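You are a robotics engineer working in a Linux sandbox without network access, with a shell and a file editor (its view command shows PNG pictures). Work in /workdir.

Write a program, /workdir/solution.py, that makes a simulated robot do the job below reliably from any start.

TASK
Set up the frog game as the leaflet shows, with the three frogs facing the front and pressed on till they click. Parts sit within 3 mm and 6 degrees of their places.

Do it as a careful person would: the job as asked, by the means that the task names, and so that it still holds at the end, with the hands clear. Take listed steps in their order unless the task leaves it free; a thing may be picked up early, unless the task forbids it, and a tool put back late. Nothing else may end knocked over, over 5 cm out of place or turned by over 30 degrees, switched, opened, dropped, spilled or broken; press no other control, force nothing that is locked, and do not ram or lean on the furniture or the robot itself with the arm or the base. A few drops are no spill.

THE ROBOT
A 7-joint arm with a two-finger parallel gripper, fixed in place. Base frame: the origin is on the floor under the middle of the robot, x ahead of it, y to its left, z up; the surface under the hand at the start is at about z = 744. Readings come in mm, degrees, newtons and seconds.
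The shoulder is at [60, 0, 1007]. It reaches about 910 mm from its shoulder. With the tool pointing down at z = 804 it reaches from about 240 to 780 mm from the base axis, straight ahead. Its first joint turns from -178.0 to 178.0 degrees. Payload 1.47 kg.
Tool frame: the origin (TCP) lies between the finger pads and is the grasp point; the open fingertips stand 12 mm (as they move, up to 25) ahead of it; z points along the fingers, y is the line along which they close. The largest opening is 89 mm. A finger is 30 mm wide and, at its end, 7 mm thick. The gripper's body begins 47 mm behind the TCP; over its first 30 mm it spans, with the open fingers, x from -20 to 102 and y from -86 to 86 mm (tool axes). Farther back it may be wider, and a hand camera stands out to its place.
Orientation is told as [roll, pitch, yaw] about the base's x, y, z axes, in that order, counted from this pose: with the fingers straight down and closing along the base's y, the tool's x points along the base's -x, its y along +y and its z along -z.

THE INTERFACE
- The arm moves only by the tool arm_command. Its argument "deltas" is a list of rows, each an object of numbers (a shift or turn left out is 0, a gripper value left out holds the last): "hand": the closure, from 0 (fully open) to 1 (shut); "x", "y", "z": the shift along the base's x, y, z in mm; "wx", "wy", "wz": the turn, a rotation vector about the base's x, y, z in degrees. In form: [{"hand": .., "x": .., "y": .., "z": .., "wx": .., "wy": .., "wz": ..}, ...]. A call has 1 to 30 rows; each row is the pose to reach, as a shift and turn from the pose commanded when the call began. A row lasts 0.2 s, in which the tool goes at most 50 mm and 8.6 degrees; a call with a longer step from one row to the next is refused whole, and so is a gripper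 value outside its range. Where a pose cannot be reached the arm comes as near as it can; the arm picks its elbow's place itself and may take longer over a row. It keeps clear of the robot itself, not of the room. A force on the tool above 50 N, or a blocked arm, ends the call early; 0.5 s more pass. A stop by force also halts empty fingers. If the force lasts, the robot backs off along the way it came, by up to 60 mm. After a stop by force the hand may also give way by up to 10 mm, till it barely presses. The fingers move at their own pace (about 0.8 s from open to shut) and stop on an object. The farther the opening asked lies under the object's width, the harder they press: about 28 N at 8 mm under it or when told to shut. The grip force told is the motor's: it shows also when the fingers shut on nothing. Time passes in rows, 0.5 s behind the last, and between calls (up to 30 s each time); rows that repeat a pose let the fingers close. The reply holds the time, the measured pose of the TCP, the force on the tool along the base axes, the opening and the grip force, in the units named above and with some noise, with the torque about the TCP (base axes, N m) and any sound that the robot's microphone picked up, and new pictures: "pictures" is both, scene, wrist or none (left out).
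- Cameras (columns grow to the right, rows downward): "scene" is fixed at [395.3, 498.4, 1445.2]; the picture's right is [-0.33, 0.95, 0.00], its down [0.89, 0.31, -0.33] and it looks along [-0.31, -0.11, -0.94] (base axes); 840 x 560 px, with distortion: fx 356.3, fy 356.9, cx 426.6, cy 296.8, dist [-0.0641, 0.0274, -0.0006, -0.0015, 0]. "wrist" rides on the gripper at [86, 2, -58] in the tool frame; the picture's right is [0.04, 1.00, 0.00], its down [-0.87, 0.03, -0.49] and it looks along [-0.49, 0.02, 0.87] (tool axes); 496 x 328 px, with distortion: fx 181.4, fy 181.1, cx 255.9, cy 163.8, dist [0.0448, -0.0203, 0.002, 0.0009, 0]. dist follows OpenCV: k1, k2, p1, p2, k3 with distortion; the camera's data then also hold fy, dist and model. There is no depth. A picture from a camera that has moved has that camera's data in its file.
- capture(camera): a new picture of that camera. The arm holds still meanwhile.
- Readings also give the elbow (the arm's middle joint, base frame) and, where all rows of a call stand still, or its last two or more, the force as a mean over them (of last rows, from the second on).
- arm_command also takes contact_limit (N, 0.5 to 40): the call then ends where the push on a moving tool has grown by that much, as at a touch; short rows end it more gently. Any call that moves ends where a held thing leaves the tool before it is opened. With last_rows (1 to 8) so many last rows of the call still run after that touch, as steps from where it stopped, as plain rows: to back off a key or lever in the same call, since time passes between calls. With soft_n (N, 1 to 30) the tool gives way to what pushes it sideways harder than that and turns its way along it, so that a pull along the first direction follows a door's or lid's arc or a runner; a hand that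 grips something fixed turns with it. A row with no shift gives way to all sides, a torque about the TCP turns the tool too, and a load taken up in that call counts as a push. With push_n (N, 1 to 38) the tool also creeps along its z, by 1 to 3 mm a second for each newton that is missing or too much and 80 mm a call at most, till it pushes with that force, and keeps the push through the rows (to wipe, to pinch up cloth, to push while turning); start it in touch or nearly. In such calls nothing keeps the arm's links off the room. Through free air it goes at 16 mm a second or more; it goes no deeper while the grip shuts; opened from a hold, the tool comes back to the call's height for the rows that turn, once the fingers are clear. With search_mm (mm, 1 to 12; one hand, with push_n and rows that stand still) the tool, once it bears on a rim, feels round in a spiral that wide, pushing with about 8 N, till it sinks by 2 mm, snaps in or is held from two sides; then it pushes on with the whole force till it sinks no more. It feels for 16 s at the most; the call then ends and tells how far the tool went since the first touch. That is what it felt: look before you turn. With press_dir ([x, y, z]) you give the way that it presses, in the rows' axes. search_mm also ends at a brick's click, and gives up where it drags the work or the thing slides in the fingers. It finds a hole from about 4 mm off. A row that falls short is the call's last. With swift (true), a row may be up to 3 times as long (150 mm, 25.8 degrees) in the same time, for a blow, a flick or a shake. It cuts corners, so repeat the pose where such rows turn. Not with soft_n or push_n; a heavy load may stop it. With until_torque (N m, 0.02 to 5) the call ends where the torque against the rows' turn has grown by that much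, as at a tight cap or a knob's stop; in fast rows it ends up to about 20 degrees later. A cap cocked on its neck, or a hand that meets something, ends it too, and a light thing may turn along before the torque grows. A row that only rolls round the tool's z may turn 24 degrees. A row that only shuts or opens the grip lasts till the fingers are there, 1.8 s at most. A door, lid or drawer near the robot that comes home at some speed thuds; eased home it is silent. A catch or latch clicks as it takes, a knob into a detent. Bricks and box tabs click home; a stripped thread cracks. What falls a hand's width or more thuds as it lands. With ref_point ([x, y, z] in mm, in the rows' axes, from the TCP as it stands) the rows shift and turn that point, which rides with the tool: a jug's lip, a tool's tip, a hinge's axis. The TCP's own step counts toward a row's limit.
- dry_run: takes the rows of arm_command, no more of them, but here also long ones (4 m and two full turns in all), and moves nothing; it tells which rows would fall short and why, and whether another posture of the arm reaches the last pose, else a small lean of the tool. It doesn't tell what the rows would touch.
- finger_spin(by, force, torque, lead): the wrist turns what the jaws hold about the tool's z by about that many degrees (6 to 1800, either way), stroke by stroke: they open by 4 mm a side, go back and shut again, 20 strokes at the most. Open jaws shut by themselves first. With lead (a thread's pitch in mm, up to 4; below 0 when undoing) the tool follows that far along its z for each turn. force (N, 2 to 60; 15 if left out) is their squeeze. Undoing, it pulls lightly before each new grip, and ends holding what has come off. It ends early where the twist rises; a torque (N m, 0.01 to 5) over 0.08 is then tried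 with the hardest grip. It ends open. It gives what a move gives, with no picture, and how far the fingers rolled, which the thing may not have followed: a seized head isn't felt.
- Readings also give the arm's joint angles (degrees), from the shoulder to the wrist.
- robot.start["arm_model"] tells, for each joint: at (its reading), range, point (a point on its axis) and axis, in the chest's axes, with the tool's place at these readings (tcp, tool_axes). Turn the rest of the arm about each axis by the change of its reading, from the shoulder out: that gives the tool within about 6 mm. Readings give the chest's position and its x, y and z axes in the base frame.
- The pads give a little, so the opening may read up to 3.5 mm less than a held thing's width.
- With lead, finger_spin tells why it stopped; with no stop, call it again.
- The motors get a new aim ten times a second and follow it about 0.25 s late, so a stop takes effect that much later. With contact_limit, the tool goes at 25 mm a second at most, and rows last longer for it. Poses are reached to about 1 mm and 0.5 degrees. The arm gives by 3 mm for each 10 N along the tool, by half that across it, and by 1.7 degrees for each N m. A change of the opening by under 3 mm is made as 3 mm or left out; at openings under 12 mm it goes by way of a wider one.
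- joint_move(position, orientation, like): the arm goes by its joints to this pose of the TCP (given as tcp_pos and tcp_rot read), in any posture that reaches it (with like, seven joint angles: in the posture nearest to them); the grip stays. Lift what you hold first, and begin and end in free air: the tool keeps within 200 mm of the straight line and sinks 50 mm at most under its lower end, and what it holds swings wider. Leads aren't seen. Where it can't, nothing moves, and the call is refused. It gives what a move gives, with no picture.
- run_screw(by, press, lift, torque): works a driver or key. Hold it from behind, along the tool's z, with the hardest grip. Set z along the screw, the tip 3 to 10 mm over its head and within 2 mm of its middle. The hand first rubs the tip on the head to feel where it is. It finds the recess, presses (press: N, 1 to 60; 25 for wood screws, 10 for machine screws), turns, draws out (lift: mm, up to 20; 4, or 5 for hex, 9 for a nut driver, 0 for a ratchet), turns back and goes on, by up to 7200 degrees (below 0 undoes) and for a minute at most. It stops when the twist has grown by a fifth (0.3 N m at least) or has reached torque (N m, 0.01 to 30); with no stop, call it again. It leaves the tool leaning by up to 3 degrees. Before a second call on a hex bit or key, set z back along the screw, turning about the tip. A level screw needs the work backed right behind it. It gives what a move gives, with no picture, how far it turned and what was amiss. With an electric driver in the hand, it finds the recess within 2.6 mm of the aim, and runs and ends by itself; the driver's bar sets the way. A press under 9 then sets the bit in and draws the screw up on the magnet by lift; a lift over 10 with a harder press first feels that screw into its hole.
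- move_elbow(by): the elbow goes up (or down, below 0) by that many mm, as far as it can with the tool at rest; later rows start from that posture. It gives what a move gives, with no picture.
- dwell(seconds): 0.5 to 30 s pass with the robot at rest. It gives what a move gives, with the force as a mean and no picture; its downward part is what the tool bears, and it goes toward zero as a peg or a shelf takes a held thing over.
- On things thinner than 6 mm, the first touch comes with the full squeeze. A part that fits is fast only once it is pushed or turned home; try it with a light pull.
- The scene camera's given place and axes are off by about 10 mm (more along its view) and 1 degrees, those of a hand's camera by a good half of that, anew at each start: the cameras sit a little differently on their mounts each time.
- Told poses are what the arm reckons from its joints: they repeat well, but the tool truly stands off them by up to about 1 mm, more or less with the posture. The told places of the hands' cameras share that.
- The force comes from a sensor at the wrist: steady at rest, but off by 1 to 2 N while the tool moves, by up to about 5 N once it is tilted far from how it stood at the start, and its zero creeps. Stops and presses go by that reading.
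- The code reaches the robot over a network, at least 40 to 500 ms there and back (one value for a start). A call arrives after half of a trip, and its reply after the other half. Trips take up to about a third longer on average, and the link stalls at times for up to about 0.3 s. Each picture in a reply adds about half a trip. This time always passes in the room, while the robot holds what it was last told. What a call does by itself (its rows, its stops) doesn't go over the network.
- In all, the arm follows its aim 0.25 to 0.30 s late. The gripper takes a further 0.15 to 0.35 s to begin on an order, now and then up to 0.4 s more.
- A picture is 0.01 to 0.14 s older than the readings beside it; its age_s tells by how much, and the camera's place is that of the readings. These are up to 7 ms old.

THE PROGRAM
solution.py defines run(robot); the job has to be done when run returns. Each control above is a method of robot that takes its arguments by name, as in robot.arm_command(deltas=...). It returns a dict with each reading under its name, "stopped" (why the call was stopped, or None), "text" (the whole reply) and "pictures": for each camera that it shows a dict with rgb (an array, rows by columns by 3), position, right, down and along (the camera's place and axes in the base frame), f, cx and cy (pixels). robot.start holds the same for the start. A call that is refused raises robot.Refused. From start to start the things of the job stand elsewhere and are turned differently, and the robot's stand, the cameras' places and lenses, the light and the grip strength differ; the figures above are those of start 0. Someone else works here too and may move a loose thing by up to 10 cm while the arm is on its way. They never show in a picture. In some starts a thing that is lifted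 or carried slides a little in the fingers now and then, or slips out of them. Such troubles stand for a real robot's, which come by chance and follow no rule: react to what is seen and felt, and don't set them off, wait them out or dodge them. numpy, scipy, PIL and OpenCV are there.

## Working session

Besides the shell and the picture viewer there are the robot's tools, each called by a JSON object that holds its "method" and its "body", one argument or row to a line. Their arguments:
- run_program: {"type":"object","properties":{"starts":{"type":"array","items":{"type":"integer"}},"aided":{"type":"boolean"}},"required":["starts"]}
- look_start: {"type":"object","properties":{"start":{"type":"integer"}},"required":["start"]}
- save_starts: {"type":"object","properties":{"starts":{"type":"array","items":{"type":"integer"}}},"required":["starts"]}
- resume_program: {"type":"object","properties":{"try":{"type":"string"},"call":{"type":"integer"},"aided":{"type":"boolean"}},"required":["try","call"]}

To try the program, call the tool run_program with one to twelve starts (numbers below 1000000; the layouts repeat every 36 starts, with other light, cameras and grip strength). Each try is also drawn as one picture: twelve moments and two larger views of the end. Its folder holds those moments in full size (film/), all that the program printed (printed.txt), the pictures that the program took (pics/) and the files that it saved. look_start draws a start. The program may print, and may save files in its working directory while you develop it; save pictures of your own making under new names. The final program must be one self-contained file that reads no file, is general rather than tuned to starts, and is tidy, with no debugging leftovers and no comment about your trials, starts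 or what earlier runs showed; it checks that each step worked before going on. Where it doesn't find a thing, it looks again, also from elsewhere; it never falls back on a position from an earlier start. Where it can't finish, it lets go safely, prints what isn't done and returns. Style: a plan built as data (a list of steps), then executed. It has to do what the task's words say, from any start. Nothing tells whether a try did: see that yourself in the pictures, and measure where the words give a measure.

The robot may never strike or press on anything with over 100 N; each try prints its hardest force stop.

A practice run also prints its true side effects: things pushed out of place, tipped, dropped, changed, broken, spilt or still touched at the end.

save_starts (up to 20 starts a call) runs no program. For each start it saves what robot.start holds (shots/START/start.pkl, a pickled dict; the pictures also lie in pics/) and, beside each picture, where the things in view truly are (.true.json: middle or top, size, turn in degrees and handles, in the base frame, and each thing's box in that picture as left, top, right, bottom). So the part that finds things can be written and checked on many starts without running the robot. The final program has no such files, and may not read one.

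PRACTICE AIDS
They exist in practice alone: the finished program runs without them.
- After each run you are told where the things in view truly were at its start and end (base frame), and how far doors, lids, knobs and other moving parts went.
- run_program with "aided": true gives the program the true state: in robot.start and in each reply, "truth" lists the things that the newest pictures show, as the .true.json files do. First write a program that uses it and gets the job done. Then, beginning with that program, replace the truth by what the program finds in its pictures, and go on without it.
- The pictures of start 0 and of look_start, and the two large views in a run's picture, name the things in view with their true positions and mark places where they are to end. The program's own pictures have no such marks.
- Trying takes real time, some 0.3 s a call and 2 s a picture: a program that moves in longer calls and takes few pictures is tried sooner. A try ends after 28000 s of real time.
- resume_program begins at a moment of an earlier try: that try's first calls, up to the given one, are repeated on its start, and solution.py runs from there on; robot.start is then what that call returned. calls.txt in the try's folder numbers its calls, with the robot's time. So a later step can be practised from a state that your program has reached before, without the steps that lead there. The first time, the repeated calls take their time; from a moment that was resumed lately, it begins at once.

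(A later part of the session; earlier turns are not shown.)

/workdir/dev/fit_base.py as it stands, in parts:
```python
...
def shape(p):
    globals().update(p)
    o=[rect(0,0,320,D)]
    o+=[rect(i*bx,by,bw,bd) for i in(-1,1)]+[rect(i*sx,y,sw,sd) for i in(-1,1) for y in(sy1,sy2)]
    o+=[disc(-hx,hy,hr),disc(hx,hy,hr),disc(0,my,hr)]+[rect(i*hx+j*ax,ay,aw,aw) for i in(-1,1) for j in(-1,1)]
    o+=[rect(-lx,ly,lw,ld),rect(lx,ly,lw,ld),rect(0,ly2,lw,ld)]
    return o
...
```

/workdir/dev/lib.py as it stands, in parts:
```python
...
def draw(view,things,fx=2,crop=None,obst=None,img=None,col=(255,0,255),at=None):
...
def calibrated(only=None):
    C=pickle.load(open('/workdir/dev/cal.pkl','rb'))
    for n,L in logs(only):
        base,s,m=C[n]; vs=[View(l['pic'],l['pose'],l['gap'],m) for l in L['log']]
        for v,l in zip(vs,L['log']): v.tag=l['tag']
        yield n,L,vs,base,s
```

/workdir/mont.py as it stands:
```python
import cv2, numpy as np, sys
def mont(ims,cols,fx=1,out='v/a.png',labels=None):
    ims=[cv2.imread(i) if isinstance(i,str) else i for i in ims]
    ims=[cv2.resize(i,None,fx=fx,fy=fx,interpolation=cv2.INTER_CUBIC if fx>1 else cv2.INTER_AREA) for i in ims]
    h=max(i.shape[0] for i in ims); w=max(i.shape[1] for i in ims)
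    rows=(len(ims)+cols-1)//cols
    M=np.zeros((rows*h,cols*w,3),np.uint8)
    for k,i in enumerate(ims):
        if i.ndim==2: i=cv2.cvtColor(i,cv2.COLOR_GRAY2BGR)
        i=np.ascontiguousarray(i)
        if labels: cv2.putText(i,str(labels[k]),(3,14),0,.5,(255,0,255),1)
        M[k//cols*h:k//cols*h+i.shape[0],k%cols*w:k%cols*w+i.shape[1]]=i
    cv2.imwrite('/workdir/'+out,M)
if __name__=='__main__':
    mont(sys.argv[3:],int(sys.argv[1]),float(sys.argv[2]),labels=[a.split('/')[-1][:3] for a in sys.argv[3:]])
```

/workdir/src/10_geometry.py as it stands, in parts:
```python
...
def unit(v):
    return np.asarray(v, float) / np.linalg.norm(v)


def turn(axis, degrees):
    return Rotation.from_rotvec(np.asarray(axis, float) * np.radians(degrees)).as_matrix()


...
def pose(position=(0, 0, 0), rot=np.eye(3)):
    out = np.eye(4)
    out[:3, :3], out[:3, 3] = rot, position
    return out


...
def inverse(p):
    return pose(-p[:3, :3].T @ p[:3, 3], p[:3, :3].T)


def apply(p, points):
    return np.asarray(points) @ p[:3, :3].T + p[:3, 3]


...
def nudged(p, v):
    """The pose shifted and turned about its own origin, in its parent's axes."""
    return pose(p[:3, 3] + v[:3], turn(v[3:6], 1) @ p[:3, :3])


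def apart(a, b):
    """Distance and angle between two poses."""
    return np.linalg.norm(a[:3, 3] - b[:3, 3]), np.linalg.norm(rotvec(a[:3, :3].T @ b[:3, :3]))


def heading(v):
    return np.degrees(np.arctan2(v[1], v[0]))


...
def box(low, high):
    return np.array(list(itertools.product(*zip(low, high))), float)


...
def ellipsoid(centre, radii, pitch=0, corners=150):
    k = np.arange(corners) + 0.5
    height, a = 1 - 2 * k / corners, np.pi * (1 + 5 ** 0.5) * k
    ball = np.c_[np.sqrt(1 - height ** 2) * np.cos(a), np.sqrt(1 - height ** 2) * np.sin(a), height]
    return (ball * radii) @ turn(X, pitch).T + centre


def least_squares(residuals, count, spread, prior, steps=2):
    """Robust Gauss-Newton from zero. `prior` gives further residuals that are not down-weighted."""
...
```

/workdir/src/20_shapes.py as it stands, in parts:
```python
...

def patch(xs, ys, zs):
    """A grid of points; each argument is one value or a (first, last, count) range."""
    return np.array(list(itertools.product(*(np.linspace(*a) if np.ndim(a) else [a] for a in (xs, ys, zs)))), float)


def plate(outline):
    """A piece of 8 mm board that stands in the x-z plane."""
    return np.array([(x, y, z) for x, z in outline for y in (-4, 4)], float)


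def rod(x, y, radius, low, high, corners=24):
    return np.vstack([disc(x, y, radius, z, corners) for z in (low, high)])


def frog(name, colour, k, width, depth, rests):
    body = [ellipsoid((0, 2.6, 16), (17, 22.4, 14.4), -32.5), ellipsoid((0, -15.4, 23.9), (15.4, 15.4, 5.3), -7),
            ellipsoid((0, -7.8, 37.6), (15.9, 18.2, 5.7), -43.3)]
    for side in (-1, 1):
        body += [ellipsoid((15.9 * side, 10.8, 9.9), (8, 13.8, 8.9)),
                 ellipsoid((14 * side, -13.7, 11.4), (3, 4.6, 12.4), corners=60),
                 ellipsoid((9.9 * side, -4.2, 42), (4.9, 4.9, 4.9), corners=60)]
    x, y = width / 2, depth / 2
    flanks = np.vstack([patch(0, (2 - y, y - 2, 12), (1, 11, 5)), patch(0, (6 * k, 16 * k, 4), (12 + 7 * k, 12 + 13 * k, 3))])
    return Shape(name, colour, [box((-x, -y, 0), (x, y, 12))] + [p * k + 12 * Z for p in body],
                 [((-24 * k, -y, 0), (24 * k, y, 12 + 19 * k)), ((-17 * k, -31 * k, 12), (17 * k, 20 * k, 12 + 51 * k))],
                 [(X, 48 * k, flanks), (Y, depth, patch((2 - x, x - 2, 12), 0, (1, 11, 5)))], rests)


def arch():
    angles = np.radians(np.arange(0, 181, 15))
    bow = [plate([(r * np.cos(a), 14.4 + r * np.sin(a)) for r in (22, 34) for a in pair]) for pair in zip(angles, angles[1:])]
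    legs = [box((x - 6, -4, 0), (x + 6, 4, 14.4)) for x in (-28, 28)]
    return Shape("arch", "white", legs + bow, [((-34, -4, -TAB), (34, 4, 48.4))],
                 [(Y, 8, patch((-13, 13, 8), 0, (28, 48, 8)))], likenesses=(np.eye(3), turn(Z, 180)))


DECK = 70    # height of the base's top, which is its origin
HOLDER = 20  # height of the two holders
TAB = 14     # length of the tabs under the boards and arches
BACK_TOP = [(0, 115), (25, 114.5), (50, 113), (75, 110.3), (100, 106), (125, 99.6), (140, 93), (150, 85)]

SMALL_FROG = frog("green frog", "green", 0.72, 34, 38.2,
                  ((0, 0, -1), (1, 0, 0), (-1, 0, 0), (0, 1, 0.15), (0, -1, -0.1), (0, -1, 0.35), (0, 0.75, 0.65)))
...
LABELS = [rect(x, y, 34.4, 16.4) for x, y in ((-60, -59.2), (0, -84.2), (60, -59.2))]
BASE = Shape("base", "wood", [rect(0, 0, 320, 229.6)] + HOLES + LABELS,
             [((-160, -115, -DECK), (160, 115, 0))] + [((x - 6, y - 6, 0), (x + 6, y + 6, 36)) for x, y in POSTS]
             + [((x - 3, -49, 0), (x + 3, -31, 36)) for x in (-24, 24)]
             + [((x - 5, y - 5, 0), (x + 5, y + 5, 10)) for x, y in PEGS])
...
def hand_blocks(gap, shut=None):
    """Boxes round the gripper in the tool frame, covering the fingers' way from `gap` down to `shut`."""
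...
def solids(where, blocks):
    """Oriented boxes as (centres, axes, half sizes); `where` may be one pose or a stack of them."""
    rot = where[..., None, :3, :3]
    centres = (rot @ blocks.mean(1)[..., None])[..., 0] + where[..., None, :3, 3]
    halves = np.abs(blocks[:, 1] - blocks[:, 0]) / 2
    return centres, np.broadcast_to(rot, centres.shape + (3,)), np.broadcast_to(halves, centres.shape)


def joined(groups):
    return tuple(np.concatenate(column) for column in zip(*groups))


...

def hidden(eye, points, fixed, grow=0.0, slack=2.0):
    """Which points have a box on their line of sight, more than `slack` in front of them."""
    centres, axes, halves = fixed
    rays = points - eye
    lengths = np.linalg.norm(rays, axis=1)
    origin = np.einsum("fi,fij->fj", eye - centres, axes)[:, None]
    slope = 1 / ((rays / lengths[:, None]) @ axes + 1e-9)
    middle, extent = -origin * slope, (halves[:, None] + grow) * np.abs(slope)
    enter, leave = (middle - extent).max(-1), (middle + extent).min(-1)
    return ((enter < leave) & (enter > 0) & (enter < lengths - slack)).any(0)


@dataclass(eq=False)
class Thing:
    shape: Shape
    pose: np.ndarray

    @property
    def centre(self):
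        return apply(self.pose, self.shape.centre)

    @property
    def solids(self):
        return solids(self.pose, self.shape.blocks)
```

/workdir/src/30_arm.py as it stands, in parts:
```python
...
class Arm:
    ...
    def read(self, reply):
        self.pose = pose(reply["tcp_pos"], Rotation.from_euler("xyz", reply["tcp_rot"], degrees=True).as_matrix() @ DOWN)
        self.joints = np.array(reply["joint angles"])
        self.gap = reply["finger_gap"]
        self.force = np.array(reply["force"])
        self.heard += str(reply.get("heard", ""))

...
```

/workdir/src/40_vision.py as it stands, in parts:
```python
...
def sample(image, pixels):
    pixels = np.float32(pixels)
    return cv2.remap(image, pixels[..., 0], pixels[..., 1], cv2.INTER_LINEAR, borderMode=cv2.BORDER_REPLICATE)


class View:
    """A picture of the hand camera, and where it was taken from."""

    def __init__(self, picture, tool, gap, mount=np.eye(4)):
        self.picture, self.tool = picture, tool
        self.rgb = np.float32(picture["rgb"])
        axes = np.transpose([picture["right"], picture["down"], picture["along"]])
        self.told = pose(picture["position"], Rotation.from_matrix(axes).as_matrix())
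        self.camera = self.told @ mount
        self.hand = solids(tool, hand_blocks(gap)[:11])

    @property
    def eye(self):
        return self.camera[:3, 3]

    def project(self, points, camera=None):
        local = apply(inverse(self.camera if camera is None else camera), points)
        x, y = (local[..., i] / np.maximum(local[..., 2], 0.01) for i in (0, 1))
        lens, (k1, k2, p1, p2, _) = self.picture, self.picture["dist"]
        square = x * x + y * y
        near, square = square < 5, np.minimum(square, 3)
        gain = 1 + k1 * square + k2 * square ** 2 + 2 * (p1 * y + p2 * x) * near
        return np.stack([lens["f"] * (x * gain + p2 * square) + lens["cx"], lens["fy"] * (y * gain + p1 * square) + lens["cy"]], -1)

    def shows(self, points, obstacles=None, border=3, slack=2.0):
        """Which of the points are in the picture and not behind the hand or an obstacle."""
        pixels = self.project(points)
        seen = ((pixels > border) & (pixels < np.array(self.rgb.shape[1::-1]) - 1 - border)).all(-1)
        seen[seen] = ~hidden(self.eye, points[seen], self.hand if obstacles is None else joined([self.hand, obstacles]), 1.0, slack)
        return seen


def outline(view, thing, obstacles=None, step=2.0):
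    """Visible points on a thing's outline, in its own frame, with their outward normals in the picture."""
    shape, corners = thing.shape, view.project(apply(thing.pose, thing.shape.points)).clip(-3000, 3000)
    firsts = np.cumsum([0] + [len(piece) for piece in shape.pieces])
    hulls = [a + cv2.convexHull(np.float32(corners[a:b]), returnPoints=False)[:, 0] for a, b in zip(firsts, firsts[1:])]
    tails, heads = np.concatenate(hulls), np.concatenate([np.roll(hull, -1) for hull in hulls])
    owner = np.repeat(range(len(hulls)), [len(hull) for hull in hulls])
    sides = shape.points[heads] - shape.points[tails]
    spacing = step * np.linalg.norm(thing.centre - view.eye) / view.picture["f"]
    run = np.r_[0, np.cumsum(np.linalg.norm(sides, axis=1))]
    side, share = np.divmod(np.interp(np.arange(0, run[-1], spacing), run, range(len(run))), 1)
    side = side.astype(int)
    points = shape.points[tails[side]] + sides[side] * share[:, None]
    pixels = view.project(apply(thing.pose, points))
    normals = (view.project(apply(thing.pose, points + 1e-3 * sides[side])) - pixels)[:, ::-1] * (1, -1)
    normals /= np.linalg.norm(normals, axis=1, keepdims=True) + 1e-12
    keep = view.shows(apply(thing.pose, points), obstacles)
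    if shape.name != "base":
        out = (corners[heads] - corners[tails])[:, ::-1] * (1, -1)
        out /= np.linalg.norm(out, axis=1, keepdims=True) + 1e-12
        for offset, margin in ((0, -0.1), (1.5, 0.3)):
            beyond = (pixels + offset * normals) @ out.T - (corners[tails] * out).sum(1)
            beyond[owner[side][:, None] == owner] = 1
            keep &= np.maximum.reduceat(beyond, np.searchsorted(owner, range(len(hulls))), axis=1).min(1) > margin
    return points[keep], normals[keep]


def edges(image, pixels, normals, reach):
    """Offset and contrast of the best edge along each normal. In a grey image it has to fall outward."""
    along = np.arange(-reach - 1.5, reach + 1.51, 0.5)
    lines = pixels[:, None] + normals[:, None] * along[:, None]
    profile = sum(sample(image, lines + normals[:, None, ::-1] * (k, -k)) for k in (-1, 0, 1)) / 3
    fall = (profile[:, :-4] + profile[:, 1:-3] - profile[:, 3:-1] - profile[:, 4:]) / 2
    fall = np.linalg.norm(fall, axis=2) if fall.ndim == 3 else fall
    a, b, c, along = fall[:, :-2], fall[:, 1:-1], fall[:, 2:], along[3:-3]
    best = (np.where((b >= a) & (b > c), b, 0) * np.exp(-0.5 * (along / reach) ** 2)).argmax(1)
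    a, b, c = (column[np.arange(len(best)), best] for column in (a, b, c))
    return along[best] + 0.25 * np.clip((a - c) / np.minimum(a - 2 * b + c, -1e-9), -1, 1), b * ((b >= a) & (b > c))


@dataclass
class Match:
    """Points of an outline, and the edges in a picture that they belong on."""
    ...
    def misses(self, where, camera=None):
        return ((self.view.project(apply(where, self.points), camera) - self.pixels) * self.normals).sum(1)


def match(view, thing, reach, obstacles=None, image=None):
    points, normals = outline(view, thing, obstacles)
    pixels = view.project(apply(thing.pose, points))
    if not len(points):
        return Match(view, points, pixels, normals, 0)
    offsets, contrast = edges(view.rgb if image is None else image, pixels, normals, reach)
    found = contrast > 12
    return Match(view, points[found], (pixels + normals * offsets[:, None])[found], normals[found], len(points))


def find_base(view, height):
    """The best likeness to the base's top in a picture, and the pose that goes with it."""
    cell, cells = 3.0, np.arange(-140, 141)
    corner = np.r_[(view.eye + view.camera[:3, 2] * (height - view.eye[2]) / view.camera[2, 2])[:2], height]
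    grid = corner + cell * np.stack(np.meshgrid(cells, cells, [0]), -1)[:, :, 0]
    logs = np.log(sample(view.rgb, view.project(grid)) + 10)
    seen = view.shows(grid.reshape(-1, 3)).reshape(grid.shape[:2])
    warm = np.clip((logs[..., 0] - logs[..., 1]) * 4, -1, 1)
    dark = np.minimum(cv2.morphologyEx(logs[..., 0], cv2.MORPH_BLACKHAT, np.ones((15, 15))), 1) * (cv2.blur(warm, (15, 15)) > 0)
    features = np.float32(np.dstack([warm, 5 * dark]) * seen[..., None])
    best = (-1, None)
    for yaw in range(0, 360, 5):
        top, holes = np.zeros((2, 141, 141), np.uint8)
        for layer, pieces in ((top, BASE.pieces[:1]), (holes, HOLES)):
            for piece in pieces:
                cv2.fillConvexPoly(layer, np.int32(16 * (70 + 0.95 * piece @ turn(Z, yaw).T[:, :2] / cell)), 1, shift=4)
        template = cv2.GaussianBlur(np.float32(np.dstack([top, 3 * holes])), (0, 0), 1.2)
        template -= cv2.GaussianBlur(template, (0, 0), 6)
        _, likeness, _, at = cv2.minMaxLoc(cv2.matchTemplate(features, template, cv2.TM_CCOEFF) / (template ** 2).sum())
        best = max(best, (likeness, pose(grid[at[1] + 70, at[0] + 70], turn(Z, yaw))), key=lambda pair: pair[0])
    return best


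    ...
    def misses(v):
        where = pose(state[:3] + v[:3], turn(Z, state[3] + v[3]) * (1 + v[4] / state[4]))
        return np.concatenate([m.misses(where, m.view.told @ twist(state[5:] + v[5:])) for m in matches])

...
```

```bash
cd /workdir && python3 - <<'E'
s=open('src/20_shapes.py').read()
a=s.index('@dataclass\nclass Shape'); b=s.index('def patch(')
s=s[:a]+'''@dataclass(eq=False)
class Shape:
    name: str
    colour: str
    centre: np.ndarray                         # of its mass
    pieces: list                               # convex point sets that make up the outline
    blocks: np.ndarray                         # (low, high) corners of the boxes that enclose it
    faces: list = field(default_factory=list)  # (closing axis, width, points that the pads should cover)
    rests: tuple = ((0, 0, -1),)               # the directions that can point down when it lies still
    likenesses: tuple = (np.eye(3),)           # turns that leave it the same
    raised: float = 0                          # how high it stands, in a holder, when it is upright

    def __post_init__(self):
        self.centre, self.blocks = np.array(self.centre, float), np.array(self.blocks, float)
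        self.points = np.vstack(self.pieces)
        self.radius = np.linalg.norm(self.points - self.centre, axis=1).max()

    def scaled(self, k):
        return replace(self, centre=self.centre * k, pieces=[p * k for p in self.pieces], blocks=self.blocks * k,
                       faces=[(axis, width * k, points * k) for axis, width, points in self.faces], raised=self.raised * k)

    def resting(self):
        """Its poses at rest on the plane z = 0, with the centre over the origin."""
        for down in map(unit, self.rests):
            upright = down[2] < -0.999
            rot = np.eye(3) if upright else turn(unit(np.cross(Z, down)), np.degrees(np.arccos(-down[2])))
            yield pose(np.r_[-(rot @ self.centre)[:2], upright * self.raised - (self.points @ rot[2]).min()], rot)


'''+s[b:]
s=s.replace("def frog(name, colour, k, width, depth, rests):","def frog(name, colour, k, width, depth):")
s=s.replace("return Shape(name, colour, [box((-x","return Shape(name, colour, (0, 0, 3 + 18 * k), [box((-x")
s=s.replace("0, (1, 11, 5)))], rests)","""0, (1, 11, 5)))],
                 ((0, 0, -1), (1, 0, 0.02), (-1, 0, 0.02), (0, 1, 0.16), (0, -1, -0.1), (0, 0.8, 0.61),
                  (0.97, -0.08, 0.22), (-0.97, -0.08, 0.22)))""")
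s=s.replace('Shape("arch", "white", legs','Shape("arch", "pale", (0, 0, 26), legs')
s=s.replace("(28, 48, 8)))], likenesses=(np.eye(3), turn(Z, 180)))","(28, 48, 8)))], UPRIGHT_OR_FLAT, EITHER_WAY, HOLDER)")
a=s.index('SMALL_FROG = '); b=s.index('PEGS = ')
s=s[:a]+'''UPRIGHT_OR_FLAT = ((0, 0, -1), (0, 1, 0), (0, -1, 0))
EITHER_WAY = (np.eye(3), turn(Z, 180))

SMALL_FROG = frog("green frog", "green", 0.72, 34, 38.2)
LARGE_FROG = frog("gold frog", "gold", 1, 46.4, 52.4)
WHEEL = Shape("paddle wheel", "red", (0, 0, 0), [box((-19, -18, -1.6), (19, 18, 1.6)) @ turn(X, a) for a in (45, -45)],
              [((-19, -14, -14), (19, 14, 14)), ((-31, -2.5, -2.5), (31, 2.5, 2.5))],
              [(Y, 27.7, patch((-13, 13, 8), 0, (-13.5, 12, 14))), (X, 62, patch(0, (-6, 6, 4), (-6, 6, 4)))],
              likenesses=EITHER_WAY)
ARCH = arch()
GOLD_RING = Shape("gold ring", "gold", (0, 0, 5), [rod(0, 0, 15.2, 0, 9.7)], [((-14.5, -14.5, 0), (14.5, 14.5, 10))],
                  [(Y, 31, patch((-5, 5, 5), 0, (1, 10, 10)))], likenesses=tuple(turn(Z, a) for a in range(0, 360, 15)))
SILVER_RING = replace(GOLD_RING, name="silver ring", colour="pale")
BACK_BOARD = Shape("back board", "gold", (0, 0, 54), [plate([(-150, 0), (150, 0)] + BACK_TOP + [(-x, z) for x, z in BACK_TOP[1:]])],
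                   [((-150, -4, 0), (150, 4, 102)), ((-115, -4, -TAB), (115, 4, 115))],
                   [(Y, 8, patch((-13, 13, 8), 0, (70, 100, 10)))], UPRIGHT_OR_FLAT, EITHER_WAY, HOLDER)
SIDE_BOARD = Shape("side board", "blue", (12, 0, 29), [plate([(-82, 0), (82, 0), (82, 75), (58, 75), (-82, 29.5)])],
                   [((-82, -4, 0), (20, 4, 62)), ((20, -4, 0), (82, 4, 75)), ((-65, -4, -TAB), (65, 4, 0))],
                   [(Y, 8, patch((-3, 23, 8), 0, (22, 50, 10)))], UPRIGHT_OR_FLAT, raised=HOLDER)
ARCH_HOLDER = Shape("arch holder", "pale", (0, 0, 10), [box((-45, -42, 0), (45, 42, HOLDER))], [((-45, -42, 0), (45, 42, HOLDER))])
LEAFLET = Shape("leaflet", "pale", (0, 0, 60), [box((-200, 0, 0), (200, 1, 306))], [((-205, -3, 0), (205, 140, 311))],
                rests=((0, 0.57, -0.82),))

'''+s[b:]
s=s.replace('BASE = Shape("base", "wood", [rect','BASE = Shape("base", "wood", (0, 0, 0), [rect')
open('src/20_shapes.py','w').write(s)

s=open('src/40_vision.py').read()
s=s.replace('''        self.hand = solids(tool, hand_blocks(gap)[:11])
''','''        self.hand = solids(tool, hand_blocks(gap)[:11])
        self.evidence = {}
''')
s=s.replace('''    def project(self''','''    def sort_colours(self, white, palette):
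        """Rates every pixel for every colour of the palette, from -1 (unlike) to 1 (like)."""
        smooth = cv2.GaussianBlur(self.rgb, (0, 0), 0.6)
        hues, distances = hue(smooth, white), {}
        for colour, (faint, full) in palette.items():
            offset, span = hues - np.float32(faint), np.float32(np.subtract(full, faint))
            distances[colour] = np.linalg.norm(offset - np.clip(offset @ span / (span @ span), 0, 1)[..., None] * span, axis=-1)
        nearest, second = np.sort(list(distances.values()), axis=0)[:2]
        self.evidence = {colour: np.clip(12 * (np.where(d == nearest, second, nearest) - d), -1, 1) for colour, d in distances.items()}
        self.evidence["pale"] = np.minimum(self.evidence["pale"], np.maximum(smooth[..., 1] / 30 - 3, -1))

    def project(self''')
s=s.replace('''class View:''','''def hue(rgb, white):
    """Red and blue against green, as logarithms: the same in light and shade."""
    logs = np.log((rgb + 8) / (white + 8))
    return logs[..., ::2] - logs[..., 1:2]


PALETTE = {"pale": ((-0.07, 0.15), (0.1, -0.18)), "gold": ((0.05, -0.45), (0.3, -2.2)), "red": ((0.7, -0.05), (2.5, 0)),
           "green": ((-0.42, -0.27), (-1.8, -1.2)), "blue": ((-0.15, 0.4), (-0.9, 1.3))}


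class View:''')
a=s.index('def edges('); b=s.index('@dataclass\nclass Match')
s=s[:a]+'''def profiles(image, pixels, normals, along):
    lines = pixels[:, None] + normals[:, None] * along[:, None]
    return sum(sample(image, lines + normals[:, None, ::-1] * (k, -k)) for k in (-1, 0, 1)) / 3


def edges(rgb, pixels, normals, reach):
    """How far out along each normal the sharpest change of colour lies, and whether there is one."""
    along = np.arange(-reach - 1.5, reach + 1.51, 0.5)
    line = profiles(rgb, pixels, normals, along)
    change = np.linalg.norm(line[:, :-4] + line[:, 1:-3] - line[:, 3:-1] - line[:, 4:], axis=2) / 2
    a, b, c, along = change[:, :-2], change[:, 1:-1], change[:, 2:], along[3:-3]
    best = (np.where((b >= a) & (b > c), b, 0) * np.exp(-0.5 * (along / reach) ** 2)).argmax(1)
    a, b, c = (column[np.arange(len(best)), best] for column in (a, b, c))
    return along[best] + 0.25 * np.clip((a - c) / np.minimum(a - 2 * b + c, -1e-9), -1, 1), (b >= a) & (b > c) & (b > 12)


def borders(evidence, pixels, normals, reach):
    """How far out along each normal a colour ends, and whether anything is known there."""
    along = np.arange(-reach, reach + 0.1, 0.5)
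    line = profiles(evidence, pixels, normals, along)
    return along[(np.cumsum(line, axis=1) - 0.2 * np.abs(along)).argmax(1)] + 0.25, np.abs(line).mean(1) > 0.4


'''+s[b:]
a=s.index('def match('); b=s.index('def find_base')
s=s[:a]+'''def match(view, thing, reach, obstacles=None, evidence=None):
    points, normals = outline(view, thing, obstacles, max(1.5, reach / 3))
    pixels = view.project(apply(thing.pose, points))
    if not len(points):
        return Match(view, points, pixels, normals, 0)
    offsets, found = edges(view.rgb, pixels, normals, reach) if evidence is None else borders(evidence, pixels, normals, reach)
    return Match(view, points[found], (pixels + normals * offsets[:, None])[found], normals[found], len(points))


def silhouette(view, thing):
    mask = np.zeros(view.rgb.shape[:2], np.uint8)
    corners = np.int32(16 * view.project(apply(thing.pose, thing.shape.points)).clip(-1500, 1500))
    for piece in np.split(corners, np.cumsum([len(p) for p in thing.shape.pieces])[:-1]):
        cv2.fillConvexPoly(mask, cv2.convexHull(piece), 1, shift=4)
    return mask


class Sighting:
    """What some pictures show of one thing near a place, leaving out what other things hide or explain."""

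    def __init__(self, shape, place, views, others, most=4):
        self.shape = shape
        self.obstacles = joined([other.solids for other in others])
        ball = ellipsoid(place, np.array([0.7, 0.7, 0.2]) * shape.radius, corners=30)
        worth = np.array([view.shows(ball, self.obstacles).mean() ** 2 / np.linalg.norm(view.eye - place) for view in views])
        bearings = np.array([unit(view.eye - place) for view in views])
        self.views, self.evidence = [], []
        while len(self.views) < most and worth.max() > 0:
            view = views[worth.argmax()]
            worth *= np.linalg.norm(bearings - bearings[worth.argmax()], axis=1).clip(0, 0.6)
            across = patch((-2, 2, 61), (-2, 2, 61), 0) * shape.radius
            facing = Rotation.align_vectors([unit(place - view.eye)], [Z])[0].as_matrix()
            cells = place + across @ facing.T
            solid = joined([view.hand, self.obstacles])
            unknown = np.zeros(view.rgb.shape[:2], np.uint8)
            for other in others:
                if other.shape.colour == shape.colour:
                    unknown |= silhouette(view, other)
            self.views.append(view)
            self.evidence.append(view.evidence[shape.colour] * (1 - cv2.dilate(unknown, np.ones((3, 3)))))


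'''+s[b:]
open('src/40_vision.py','w').write(s)
E
```

```text
(no output)
```

```bash
cd /workdir && python3 - <<'E'
s=open('src/20_shapes.py').read()
a=s.index('def hidden('); b=s.index('@dataclass(eq=False)\nclass Thing')
s=s[:a]+'''def hidden(eye, points, fixed):
    """Which points have a box on their line of sight, clearly in front of them."""
    centres, axes, halves = fixed
    lengths = np.linalg.norm(points - eye, axis=1)
    rays = (points - eye) / lengths[:, None]
    r, f = np.nonzero(np.maximum(rays @ (centres - eye).T, 0) ** 2 >= ((centres - eye) ** 2 - halves ** 2).sum(1))
    slope = 1 / (np.einsum("ni,nij->nj", rays[r], axes[f]) + 1e-9)
    middle, extent = np.einsum("fi,fij->fj", centres - eye, axes)[f] * slope, halves[f] * np.abs(slope)
    enter, leave = (middle - extent).max(1), (middle + extent).min(1)
    return np.bincount(r[(enter < leave) & (enter > 0) & (enter < lengths[r] - 3)], minlength=len(points)) > 0


'''+s[b:]
open('src/20_shapes.py','w').write(s)

s=open('src/40_vision.py').read()
a=s.index('    def shows('); b=s.index('def outline(')
s=s[:a]+'''    def rays(self):
        """The directions in which every other pixel of every other row looks."""
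        lens = self.picture
        pixels = np.stack(np.meshgrid(*(np.arange(0.5, size, 2) for size in self.rgb.shape[1::-1])), -1)
        matrix = np.array([[lens["f"], 0, lens["cx"]], [0, lens["fy"], lens["cy"]], [0, 0, 1]])
        flat = cv2.undistortPoints(pixels.reshape(-1, 1, 2), matrix, np.array(lens["dist"], float)).reshape(pixels.shape)
        rays = flat @ self.camera[:3, :2].T + self.camera[:3, 2]
        return rays / np.linalg.norm(rays, axis=-1, keepdims=True)

    def enlarged(self, mask):
        return cv2.resize(np.uint8(mask), self.rgb.shape[1::-1], interpolation=cv2.INTER_NEAREST)

    def shows(self, points, obstacles=None):
        """Which of the points are in the picture and not behind the hand or an obstacle."""
        pixels = self.project(points)
        seen = ((pixels > 3) & (pixels < np.array(self.rgb.shape[1::-1]) - 4)).all(-1)
        seen[seen] = ~hidden(self.eye, points[seen], self.hand if obstacles is None else joined([self.hand, obstacles]))
        return seen


'''+s[b:]
a=s.index('class Sighting:'); b=s.index('def find_base')
s=s[:a]+'''class Sighting:
    """What the best few pictures show of one thing near a place, less what other things hide or account for."""

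    def __init__(self, shape, place, views, others, most=4):
        self.obstacles = joined([other.solids for other in others])
        ball = ellipsoid(place, np.array([0.7, 0.7, 0.15]) * shape.radius, corners=30)
        worth = np.array([view.shows(ball, self.obstacles).mean() ** 2 / np.linalg.norm(view.eye - place) for view in views])
        bearings = np.array([unit(view.eye - place) for view in views])
        self.evidence = {}
        while len(self.evidence) < most and worth.max() > 0:
            view = views[worth.argmax()]
            worth *= np.linalg.norm(bearings - bearings[worth.argmax()], axis=1).clip(0, 0.6)
            rays, distance = view.rays(), np.linalg.norm(place - view.eye)
            points = view.eye + rays * np.minimum(distance, (place - view.eye)[2] / np.minimum(rays[..., 2:], -1e-6))
            covered = np.linalg.norm(view.eye + rays * distance - place, axis=-1) < 2 * shape.radius
            covered[covered] = hidden(view.eye, points[covered], joined([view.hand, self.obstacles]))
            unknown = view.enlarged(covered)
            for other in others:
                if other.shape.colour == shape.colour and other.shape.name != "arch holder":
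                    unknown |= silhouette(view, other)
            self.evidence[view] = view.evidence[shape.colour] * (1 - cv2.dilate(unknown, np.ones((3, 3))))

    def support(self, thing):
        """The area that the thing's colour fills in its silhouettes less the area that it doesn't, and that as a share."""
        areas = np.array([0, 1e-6])
        for view, evidence in self.evidence.items():
            inside = evidence[silhouette(view, thing) > 0]
            areas += np.array([inside.sum(), np.abs(inside).sum()]) * np.linalg.norm(view.eye - thing.centre) ** 2 / view.picture["f"] ** 2
        return areas[0], areas[0] / areas[1]

    def fit(self, thing, rough=True, stiffness=(0.1, 0.1, 4, 3, 3, 0.1)):
        """Moves the thing onto its outlines. Also returns the share of them that lies on edges."""
        if not self.evidence:
            return thing, 0
        size = max(thing.shape.radius * view.picture["f"] / np.linalg.norm(view.eye - thing.centre) for view in self.evidence)
        passes = [(round(np.clip(share * size, 3, 40)), True) for share in (0.35, 0.25, 0.15, 0.08)] * rough
        middle, state = pose(thing.centre, thing.pose[:3, :3]), np.zeros(6)

        def moved(v):
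            return nudged(middle, state + v) @ pose(-thing.shape.centre)

        for reach, by_colour in passes + [(3, False), (2, False), (2, False)]:
            matches = [match(view, Thing(thing.shape, moved(0)), reach, self.obstacles, evidence if by_colour else None)
                       for view, evidence in self.evidence.items()]
            step, left = least_squares(lambda v: np.concatenate([m.misses(moved(v)) for m in matches]), 6, reach / 1.3,
                                       lambda v: np.r_[(state + v) * stiffness * (reach if by_colour else 1), v / 3], 4)
            state = state + step
        return Thing(thing.shape, moved(0)), (np.abs(left) < 0.8 + size / 150).sum() / max(20, sum(m.tried for m in matches))

    def identify(self, guesses, tries=8):
        """Fits the most promising guesses. Returns the best one with its rating, from 0 to 1."""
        guesses = sorted(guesses, key=lambda guess: -self.support(guess)[0])
        fits = []
        while guesses and len(fits) < tries:
            fits.append(self.fit(guesses[0]))
            guesses = [guess for guess in guesses if apart(guess.pose, guesses[0].pose)[1] > 20]
        areas, fills = np.array([self.support(thing) for thing, _ in fits]).clip(0).T
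        agreements = np.array([agreement for _, agreement in fits])
        best = (areas * agreements).argmax()
        return fits[best][0], fills[best] * agreements[best]


'''+s[b:]
open('src/40_vision.py','w').write(s)
E
cat > src/50_scene.py <<'E'
# ---------------------------------------------------------------- what is on the table

CELL = 4


class Scene:
    """The table, the base and the things found so far."""

    def __init__(self, base, scale, views):
        self.scale = scale
        self.base = Thing(BASE.scaled(scale), base)
        self.things = [self.base]
        self.table = base[2, 3] - DECK * scale
        self.grid = (np.stack(np.meshgrid(*[np.arange(-760, 760, CELL)] * 2, [0]), -1)[:, :, 0] + np.r_[base[:2, 3], self.table])
        pixels = np.vstack([view.rgb[::3, ::3].reshape(-1, 3) for view in views])
        pixels = pixels[pixels.max(1) < 250]
        self.white = np.median(pixels[pixels.min(1) >= np.percentile(pixels.min(1), 97)], axis=0)
        self.palette = dict(PALETTE)
        around = patch((-210, 210, 40), (-140, 180, 30), -DECK)
        for colour, points in (("wood", patch((-130, 130, 20), (0, 90, 8), 0)), ("table", around)):
            points = apply(base, points * scale)
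            seen = [sample(view.rgb, view.project(points)[None])[0, view.shows(points, self.base.solids)] for view in views]
            typical = np.median(hue(np.vstack(seen), self.white), axis=0)
            self.palette[colour] = (0.85 * typical, 1.3 * typical)
        for view in views:
            view.sort_colours(self.white, self.palette)
        votes = sum((sample(view.evidence["table"], view.project(self.grid)) > 0.9) & view.shows(self.grid) for view in views)
        self.rim = cv2.convexHull(np.float32(self.grid[cv2.morphologyEx(np.uint8(votes > 0), cv2.MORPH_OPEN, np.ones((7, 7))) > 0, :2]))
        self.top = cv2.fillConvexPoly(np.zeros(self.grid.shape[:2], np.uint8), np.int32((self.rim - self.grid[0, 0, :2]) / CELL), 1)
        for view in views:
            self.study(view)

    def study(self, view):
        """Sorts a picture's colours; pale ones only count against the table."""
        view.sort_colours(self.white, self.palette)
        rays = view.rays()
        ends = view.eye[:2] + rays[..., :2] * (self.table - view.eye[2]) / np.minimum(rays[..., 2:], -0.01)
        view.evidence["pale"] *= view.enlarged(sample(self.top, (ends - self.grid[0, 0, :2]) / CELL))

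    def others(self, *things):
        return [thing for thing in self.things if thing not in things]

    def obstacles(self, *apart_from):
        return joined([thing.solids for thing in self.others(*apart_from)])

    def ground(self, points):
        """The height of the table or the base under each point."""
        local = apply(inverse(self.base.pose), points)[..., :2]
        return self.table + DECK * self.scale * (np.abs(local) < self.base.shape.blocks[0, 1, :2]).all(-1)

    def spots(self, shape, views, height):
        """Places, at a height over the ground, where the pictures agree on the shape's colour."""
        points = self.grid.copy()
        points[..., 2] = self.ground(points) + height
        evidence = []
        for view in views:
            known = sum((silhouette(view, t) for t in self.things if t.shape.colour == shape.colour), np.zeros(view.rgb.shape[:2], np.uint8))
            evidence.append(sample(view.evidence[shape.colour] * (cv2.dilate(known, np.ones((5, 5))) == 0), view.project(points)))
        likely = (np.max(evidence, axis=0) > 0.5) & (self.top > 0)
        evidence = np.array([e[likely] * view.shows(points[likely], self.obstacles()) for e, view in zip(evidence, views)])
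        likely[likely] = evidence.sum(0) > 0.3 + 0.35 * np.abs(evidence).sum(0)
        count, labels, stats, _ = cv2.connectedComponentsWithStats(np.uint8(likely))
        areas = stats[:, cv2.CC_STAT_AREA] * CELL ** 2
        spots = []
        for label in sorted(range(1, count), key=lambda i: abs(np.log(areas[i] / shape.radius ** 2 / 1.5))):
            if areas[label] > 6 * shape.radius:
                blurred = cv2.GaussianBlur(np.float32(labels == label), (0, 0), 0.7 * shape.radius / CELL)
                spots.append(points[blurred > 0.95 * blurred.max()].mean(0))
        return spots[:4]

    def hunt(self, shape, views):
        """Finds things of a shape that aren't known yet, the most convincing first."""
        rests = list(shape.resting())
        heights = np.array([apply(rest, shape.centre)[2] for rest in rests])
        yaws = range(0, 360 // len(shape.likenesses), 15)
        found = []
        for group in (heights < heights.min() + 15, heights >= heights.min() + 15):
            for spot in self.spots(shape, views, heights[group].mean() + 2) if group.any() else ():
                foot = np.r_[spot[:2], self.ground(spot)]
                guesses = [Thing(shape, pose(foot, turn(Z, yaw)) @ rest) for rest in np.array(rests)[group] for yaw in yaws]
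                found.append(Sighting(shape, spot, views, self.things).identify(guesses))
        return sorted(found, key=lambda pair: -pair[1])


E
cat >> dev/lib.py <<'E'
KEY={'green frog':'green frog','gold frog':'gold frog','paddle wheel':'wheel','arch':'white arch','gold ring':'gold thr','silver ring':'silver thr','back board':'back board','side board':'side board','arch holder':'arch holder','leaflet':'leaflet','base':'game base'}
def err(thing,truth):
    P=apply(thing.pose,thing.shape.points); c=[t for t in truth if KEY[thing.shape.name] in t['name']]
    if not c: return '?'
    t=min(c,key=lambda t:np.linalg.norm(t['centre'][:2]-thing.centre[:2])); R=turn(Z,t['yaw']); Q=P@R; m=R@(Q.min(0)+Q.max(0))/2
    per=360//len(thing.shape.likenesses); tilt=np.degrees(np.arccos(np.clip(thing.pose[2,2],-1,1)))
    return 'd%.1f y%.0f t%.0f/%d'%(np.linalg.norm(m[:2]-t['centre'][:2]),(heading(thing.pose[:,0])-t['yaw']+per/2)%per-per/2 if tilt<45 and per>20 else 0,tilt,t.get('tilt',0))
E
cat > dev/t_hunt.py <<'E'
from dev.lib import *
o=[];lab=[]
for n,L,vs,base,s in calibrated([int(a) for a in sys.argv[1:]]):
    t0=time.time(); sc=Scene(base,s,vs); print(n,'white',sc.white,round(time.time()-t0,1))
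    for S,k in ((LEAFLET,1),(BACK_BOARD,1),(SIDE_BOARD,2),(ARCH_HOLDER,1),(LARGE_FROG,1),(SMALL_FROG,2),(WHEEL,1),(GOLD_RING,2),(SILVER_RING,2)):
        t0=time.time(); f=sc.hunt(S.scaled(s if S is not LEAFLET else 1.05),vs)
        print('  ',S.name,' | '.join('%.2f %s'%(r,err(t,L['truth'])) for t,r in f),' %.1fs'%(time.time()-t0))
        sc.things+=[t for t,r in f[:k]]
    for i in (1,-3): o.append(draw(vs[i],sc.things,1.4)); lab.append(n)
mont(o[:6],2,labels=lab)
E
python3 -m dev.t_hunt 109 113 129
```

```text
109 white [234. 233. 206.] 1.5
   leaflet 0.61 d695.2 y-175 t35/0 | 0.21 d63.5 y15 t35/0  0.8s
   back board 0.52 d0.9 y-0 t0/0 | 0.00 d271.0 y0 t90/0 | 0.00 d470.3 y0 t90/0 | 0.00 d115.3 y0 t90/0 | 0.00 d303.5 y0 t90/0 | 0.00 d271.5 y34 t0/0  1.7s
   side board 0.71 d1.5 y-0 t0/0 | 0.04 d20.7 y-136 t0/0 | 0.00 d45.9 y0 t90/0  0.9s
   arch holder 0.49 d0.2 y179 t0/0 | 0.42 d237.5 y-8 t0/0 | 0.36 d266.3 y171 t0/0 | 0.00 d638.1 y171 t0/0  1.0s
   gold frog 0.78 d0.5 y-0 t0/0 | 0.00 d431.1 y0 t84/0  1.1s
   green frog 0.82 d0.4 y-1 t0/0 | 0.71 d0.8 y0 t91/90  1.1s
   paddle wheel 0.00 d1.2 y1 t0/0  0.2s
   gold ring 0.52 d0.4 y0 t0/0 | 0.34 d1.7 y0 t0/0 | 0.08 d531.1 y0 t0/0 | 0.00 d242.3 y0 t0/0  0.3s
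   silver ring 0.06 d438.3 y0 t0/0 | 0.05 d490.5 y0 t0/0 | 0.00 d382.1 y0 t0/0 | 0.00 d695.5 y0 t0/0  0.3s
113 white [207. 205. 192.] 1.8
   leaflet 0.25 d37.9 y14 t35/0  0.4s
   back board 0.49 d0.7 y-0 t1/0 | 0.03 d399.2 y0 t90/0 | 0.00 d108.4 y0 t90/0 | 0.00 d485.5 y0 t90/0  1.2s
   side board 0.62 d0.9 y-0 t0/0 | 0.08 d45.5 y0 t90/0  0.7s
   arch holder 0.66 d0.7 y0 t0/0 | 0.35 d437.3 y120 t0/0 | 0.31 d474.7 y24 t0/0 | 0.00 d672.1 y144 t0/0  1.1s
   gold frog 0.56 d1.5 y0 t92/92 | 0.00 d632.9 y127 t0/92  1.1s
   green frog 0.75 d0.9 y2 t0/0 | 0.60 d0.6 y0 t91/90  1.0s
   paddle wheel 0.59 d0.2 y1 t0/0  0.2s
   gold ring 0.44 d0.8 y0 t0/0 | 0.39 d1.0 y0 t0/0 | 0.02 d459.5 y0 t0/0 | 0.00 d432.9 y0 t0/0  0.3s
   silver ring 0.13 d540.7 y0 t0/0 | 0.01 d162.3 y0 t0/0 | 0.00 d224.9 y0 t0/0 | 0.00 d137.5 y0 t0/0  0.3s
129 white [213. 208. 177.] 1.7
   leaflet 0.14 d90.5 y-18 t35/0 | 0.00 d488.3 y176 t35/0  0.8s
   back board 0.57 d2.7 y0 t0/0 | 0.10 d90.2 y0 t89/0 | 0.04 d28.9 y0 t90/0 | 0.00 d325.4 y0 t90/0 | 0.00 d583.7 y0 t90/0  1.6s
   side board 0.69 d2.6 y-0 t1/0 | 0.31 d1.7 y0 t0/0  0.7s
   arch holder 0.64 d2.1 y-0 t0/0 | 0.40 d639.7 y119 t0/0 | 0.35 d434.2 y-5 t0/0 | 0.16 d716.1 y-168 t0/0  1.1s
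   gold frog 0.55 d1.5 y0 t91/92 | 0.35 d627.3 y0 t99/92 | 0.19 d688.0 y0 t103/92 | 0.11 d641.6 y0 t91/92  1.8s
   green frog 0.59 d1.4 y-1 t0/0 | 0.37 d4.4 y0 t102/90  1.1s
   paddle wheel 0.52 d1.8 y0 t0/0  0.2s
   gold ring 0.25 d187.6 y0 t0/0 | 0.15 d196.6 y0 t0/0 | 0.08 d276.6 y0 t0/0 | 0.01 d487.6 y0 t0/0  0.3s
   silver ring 0.24 d99.9 y0 t0/0 | 0.13 d761.7 y0 t0/0 | 0.01 d557.6 y0 t0/0 | 0.00 d637.7 y0 t0/0  0.3s
```

View /workdir/v/a.png

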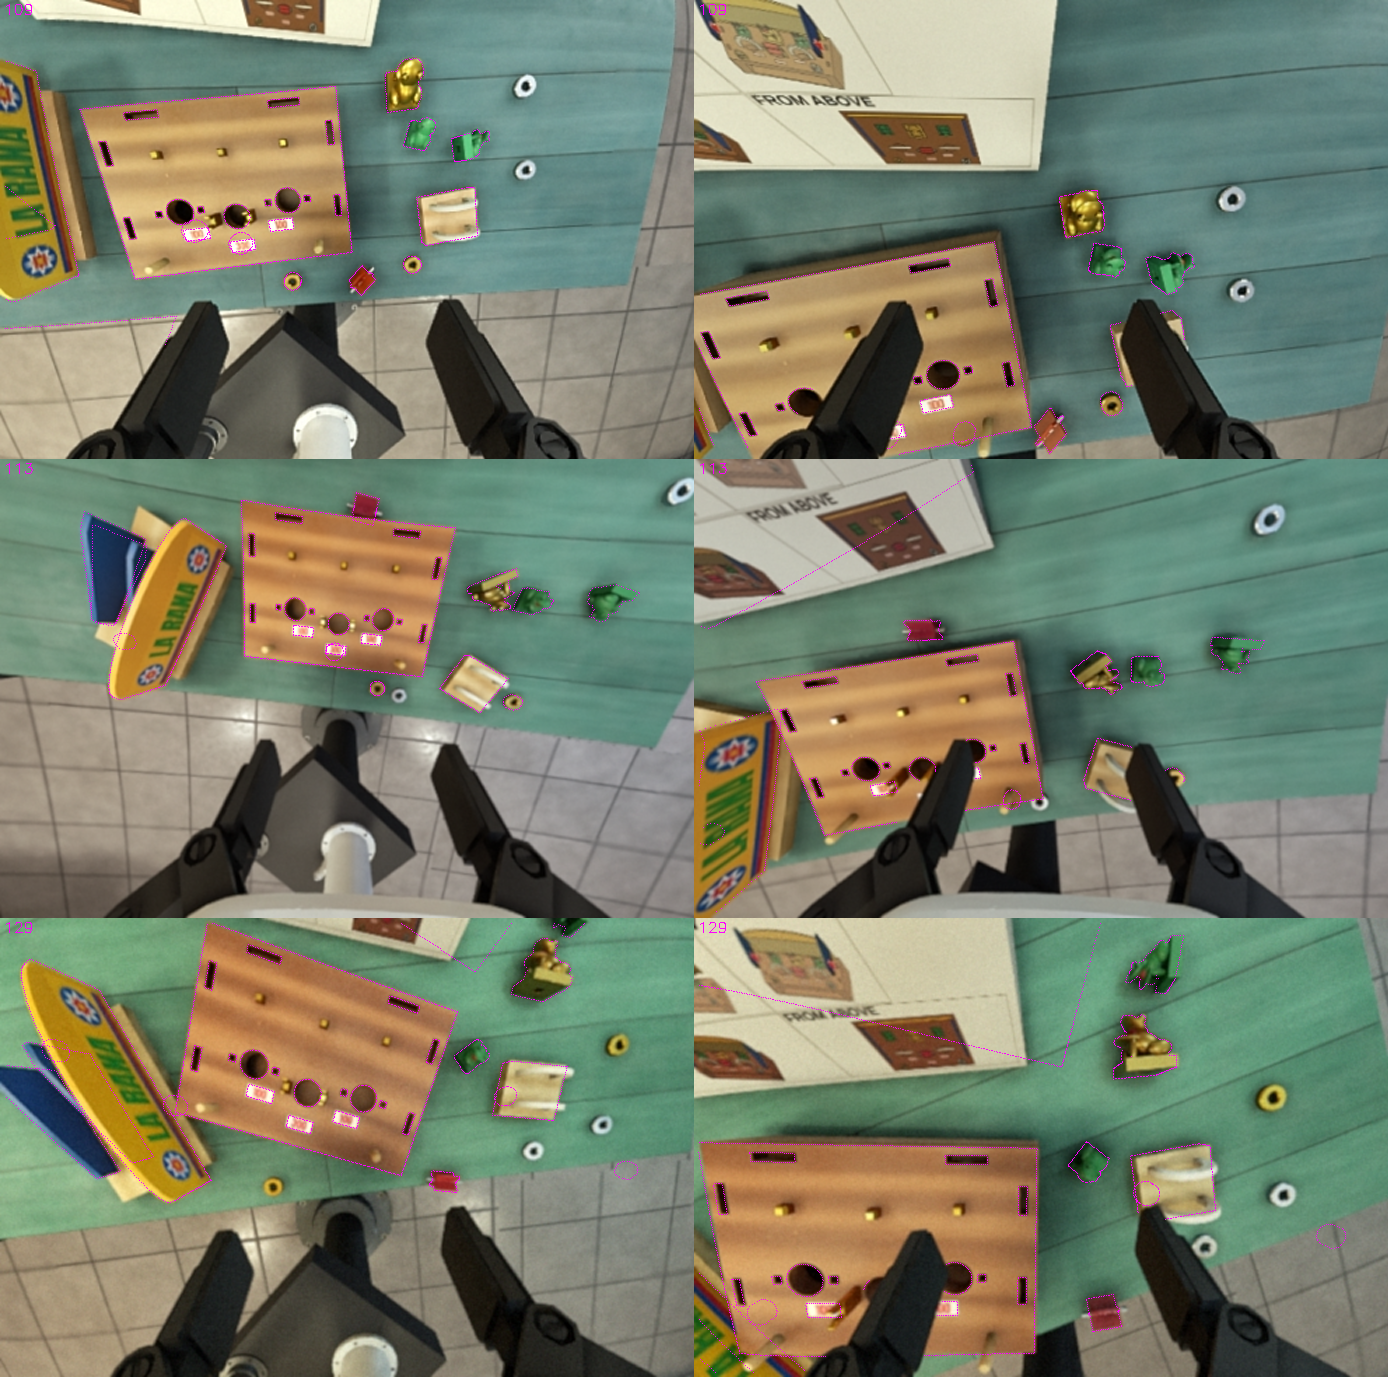

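```bash
cd /workdir && cat > dev/t_map.py <<'E'
from dev.lib import *
o=[];lab=[]
for n,L,vs,base,s in calibrated([int(a) for a in sys.argv[1:]]):
    sc=Scene(base,s,vs); sh=[v.shows(sc.grid,sc.obstacles()) for v in vs]
    for v in vs: v.sort_colours(sc.white,sc.palette)
    tb=sum((sample(v.evidence['table'],v.project(sc.grid))>.9)&m for v,m in zip(vs,sh)); pl=sum(sample(v.evidence['pale'],v.project(sc.grid))*m for v,m in zip(vs,sh))/np.maximum(sum(sh),1)
    im=np.uint8(np.dstack([sc.top*120,np.minimum(tb,3)*80,pl.clip(0)*255]))[::-1]; o.append(im.copy()); lab.append(n)
mont(o,5,.73,labels=lab)
E
python3 -m dev.t_map
```

```text
(no output)
```

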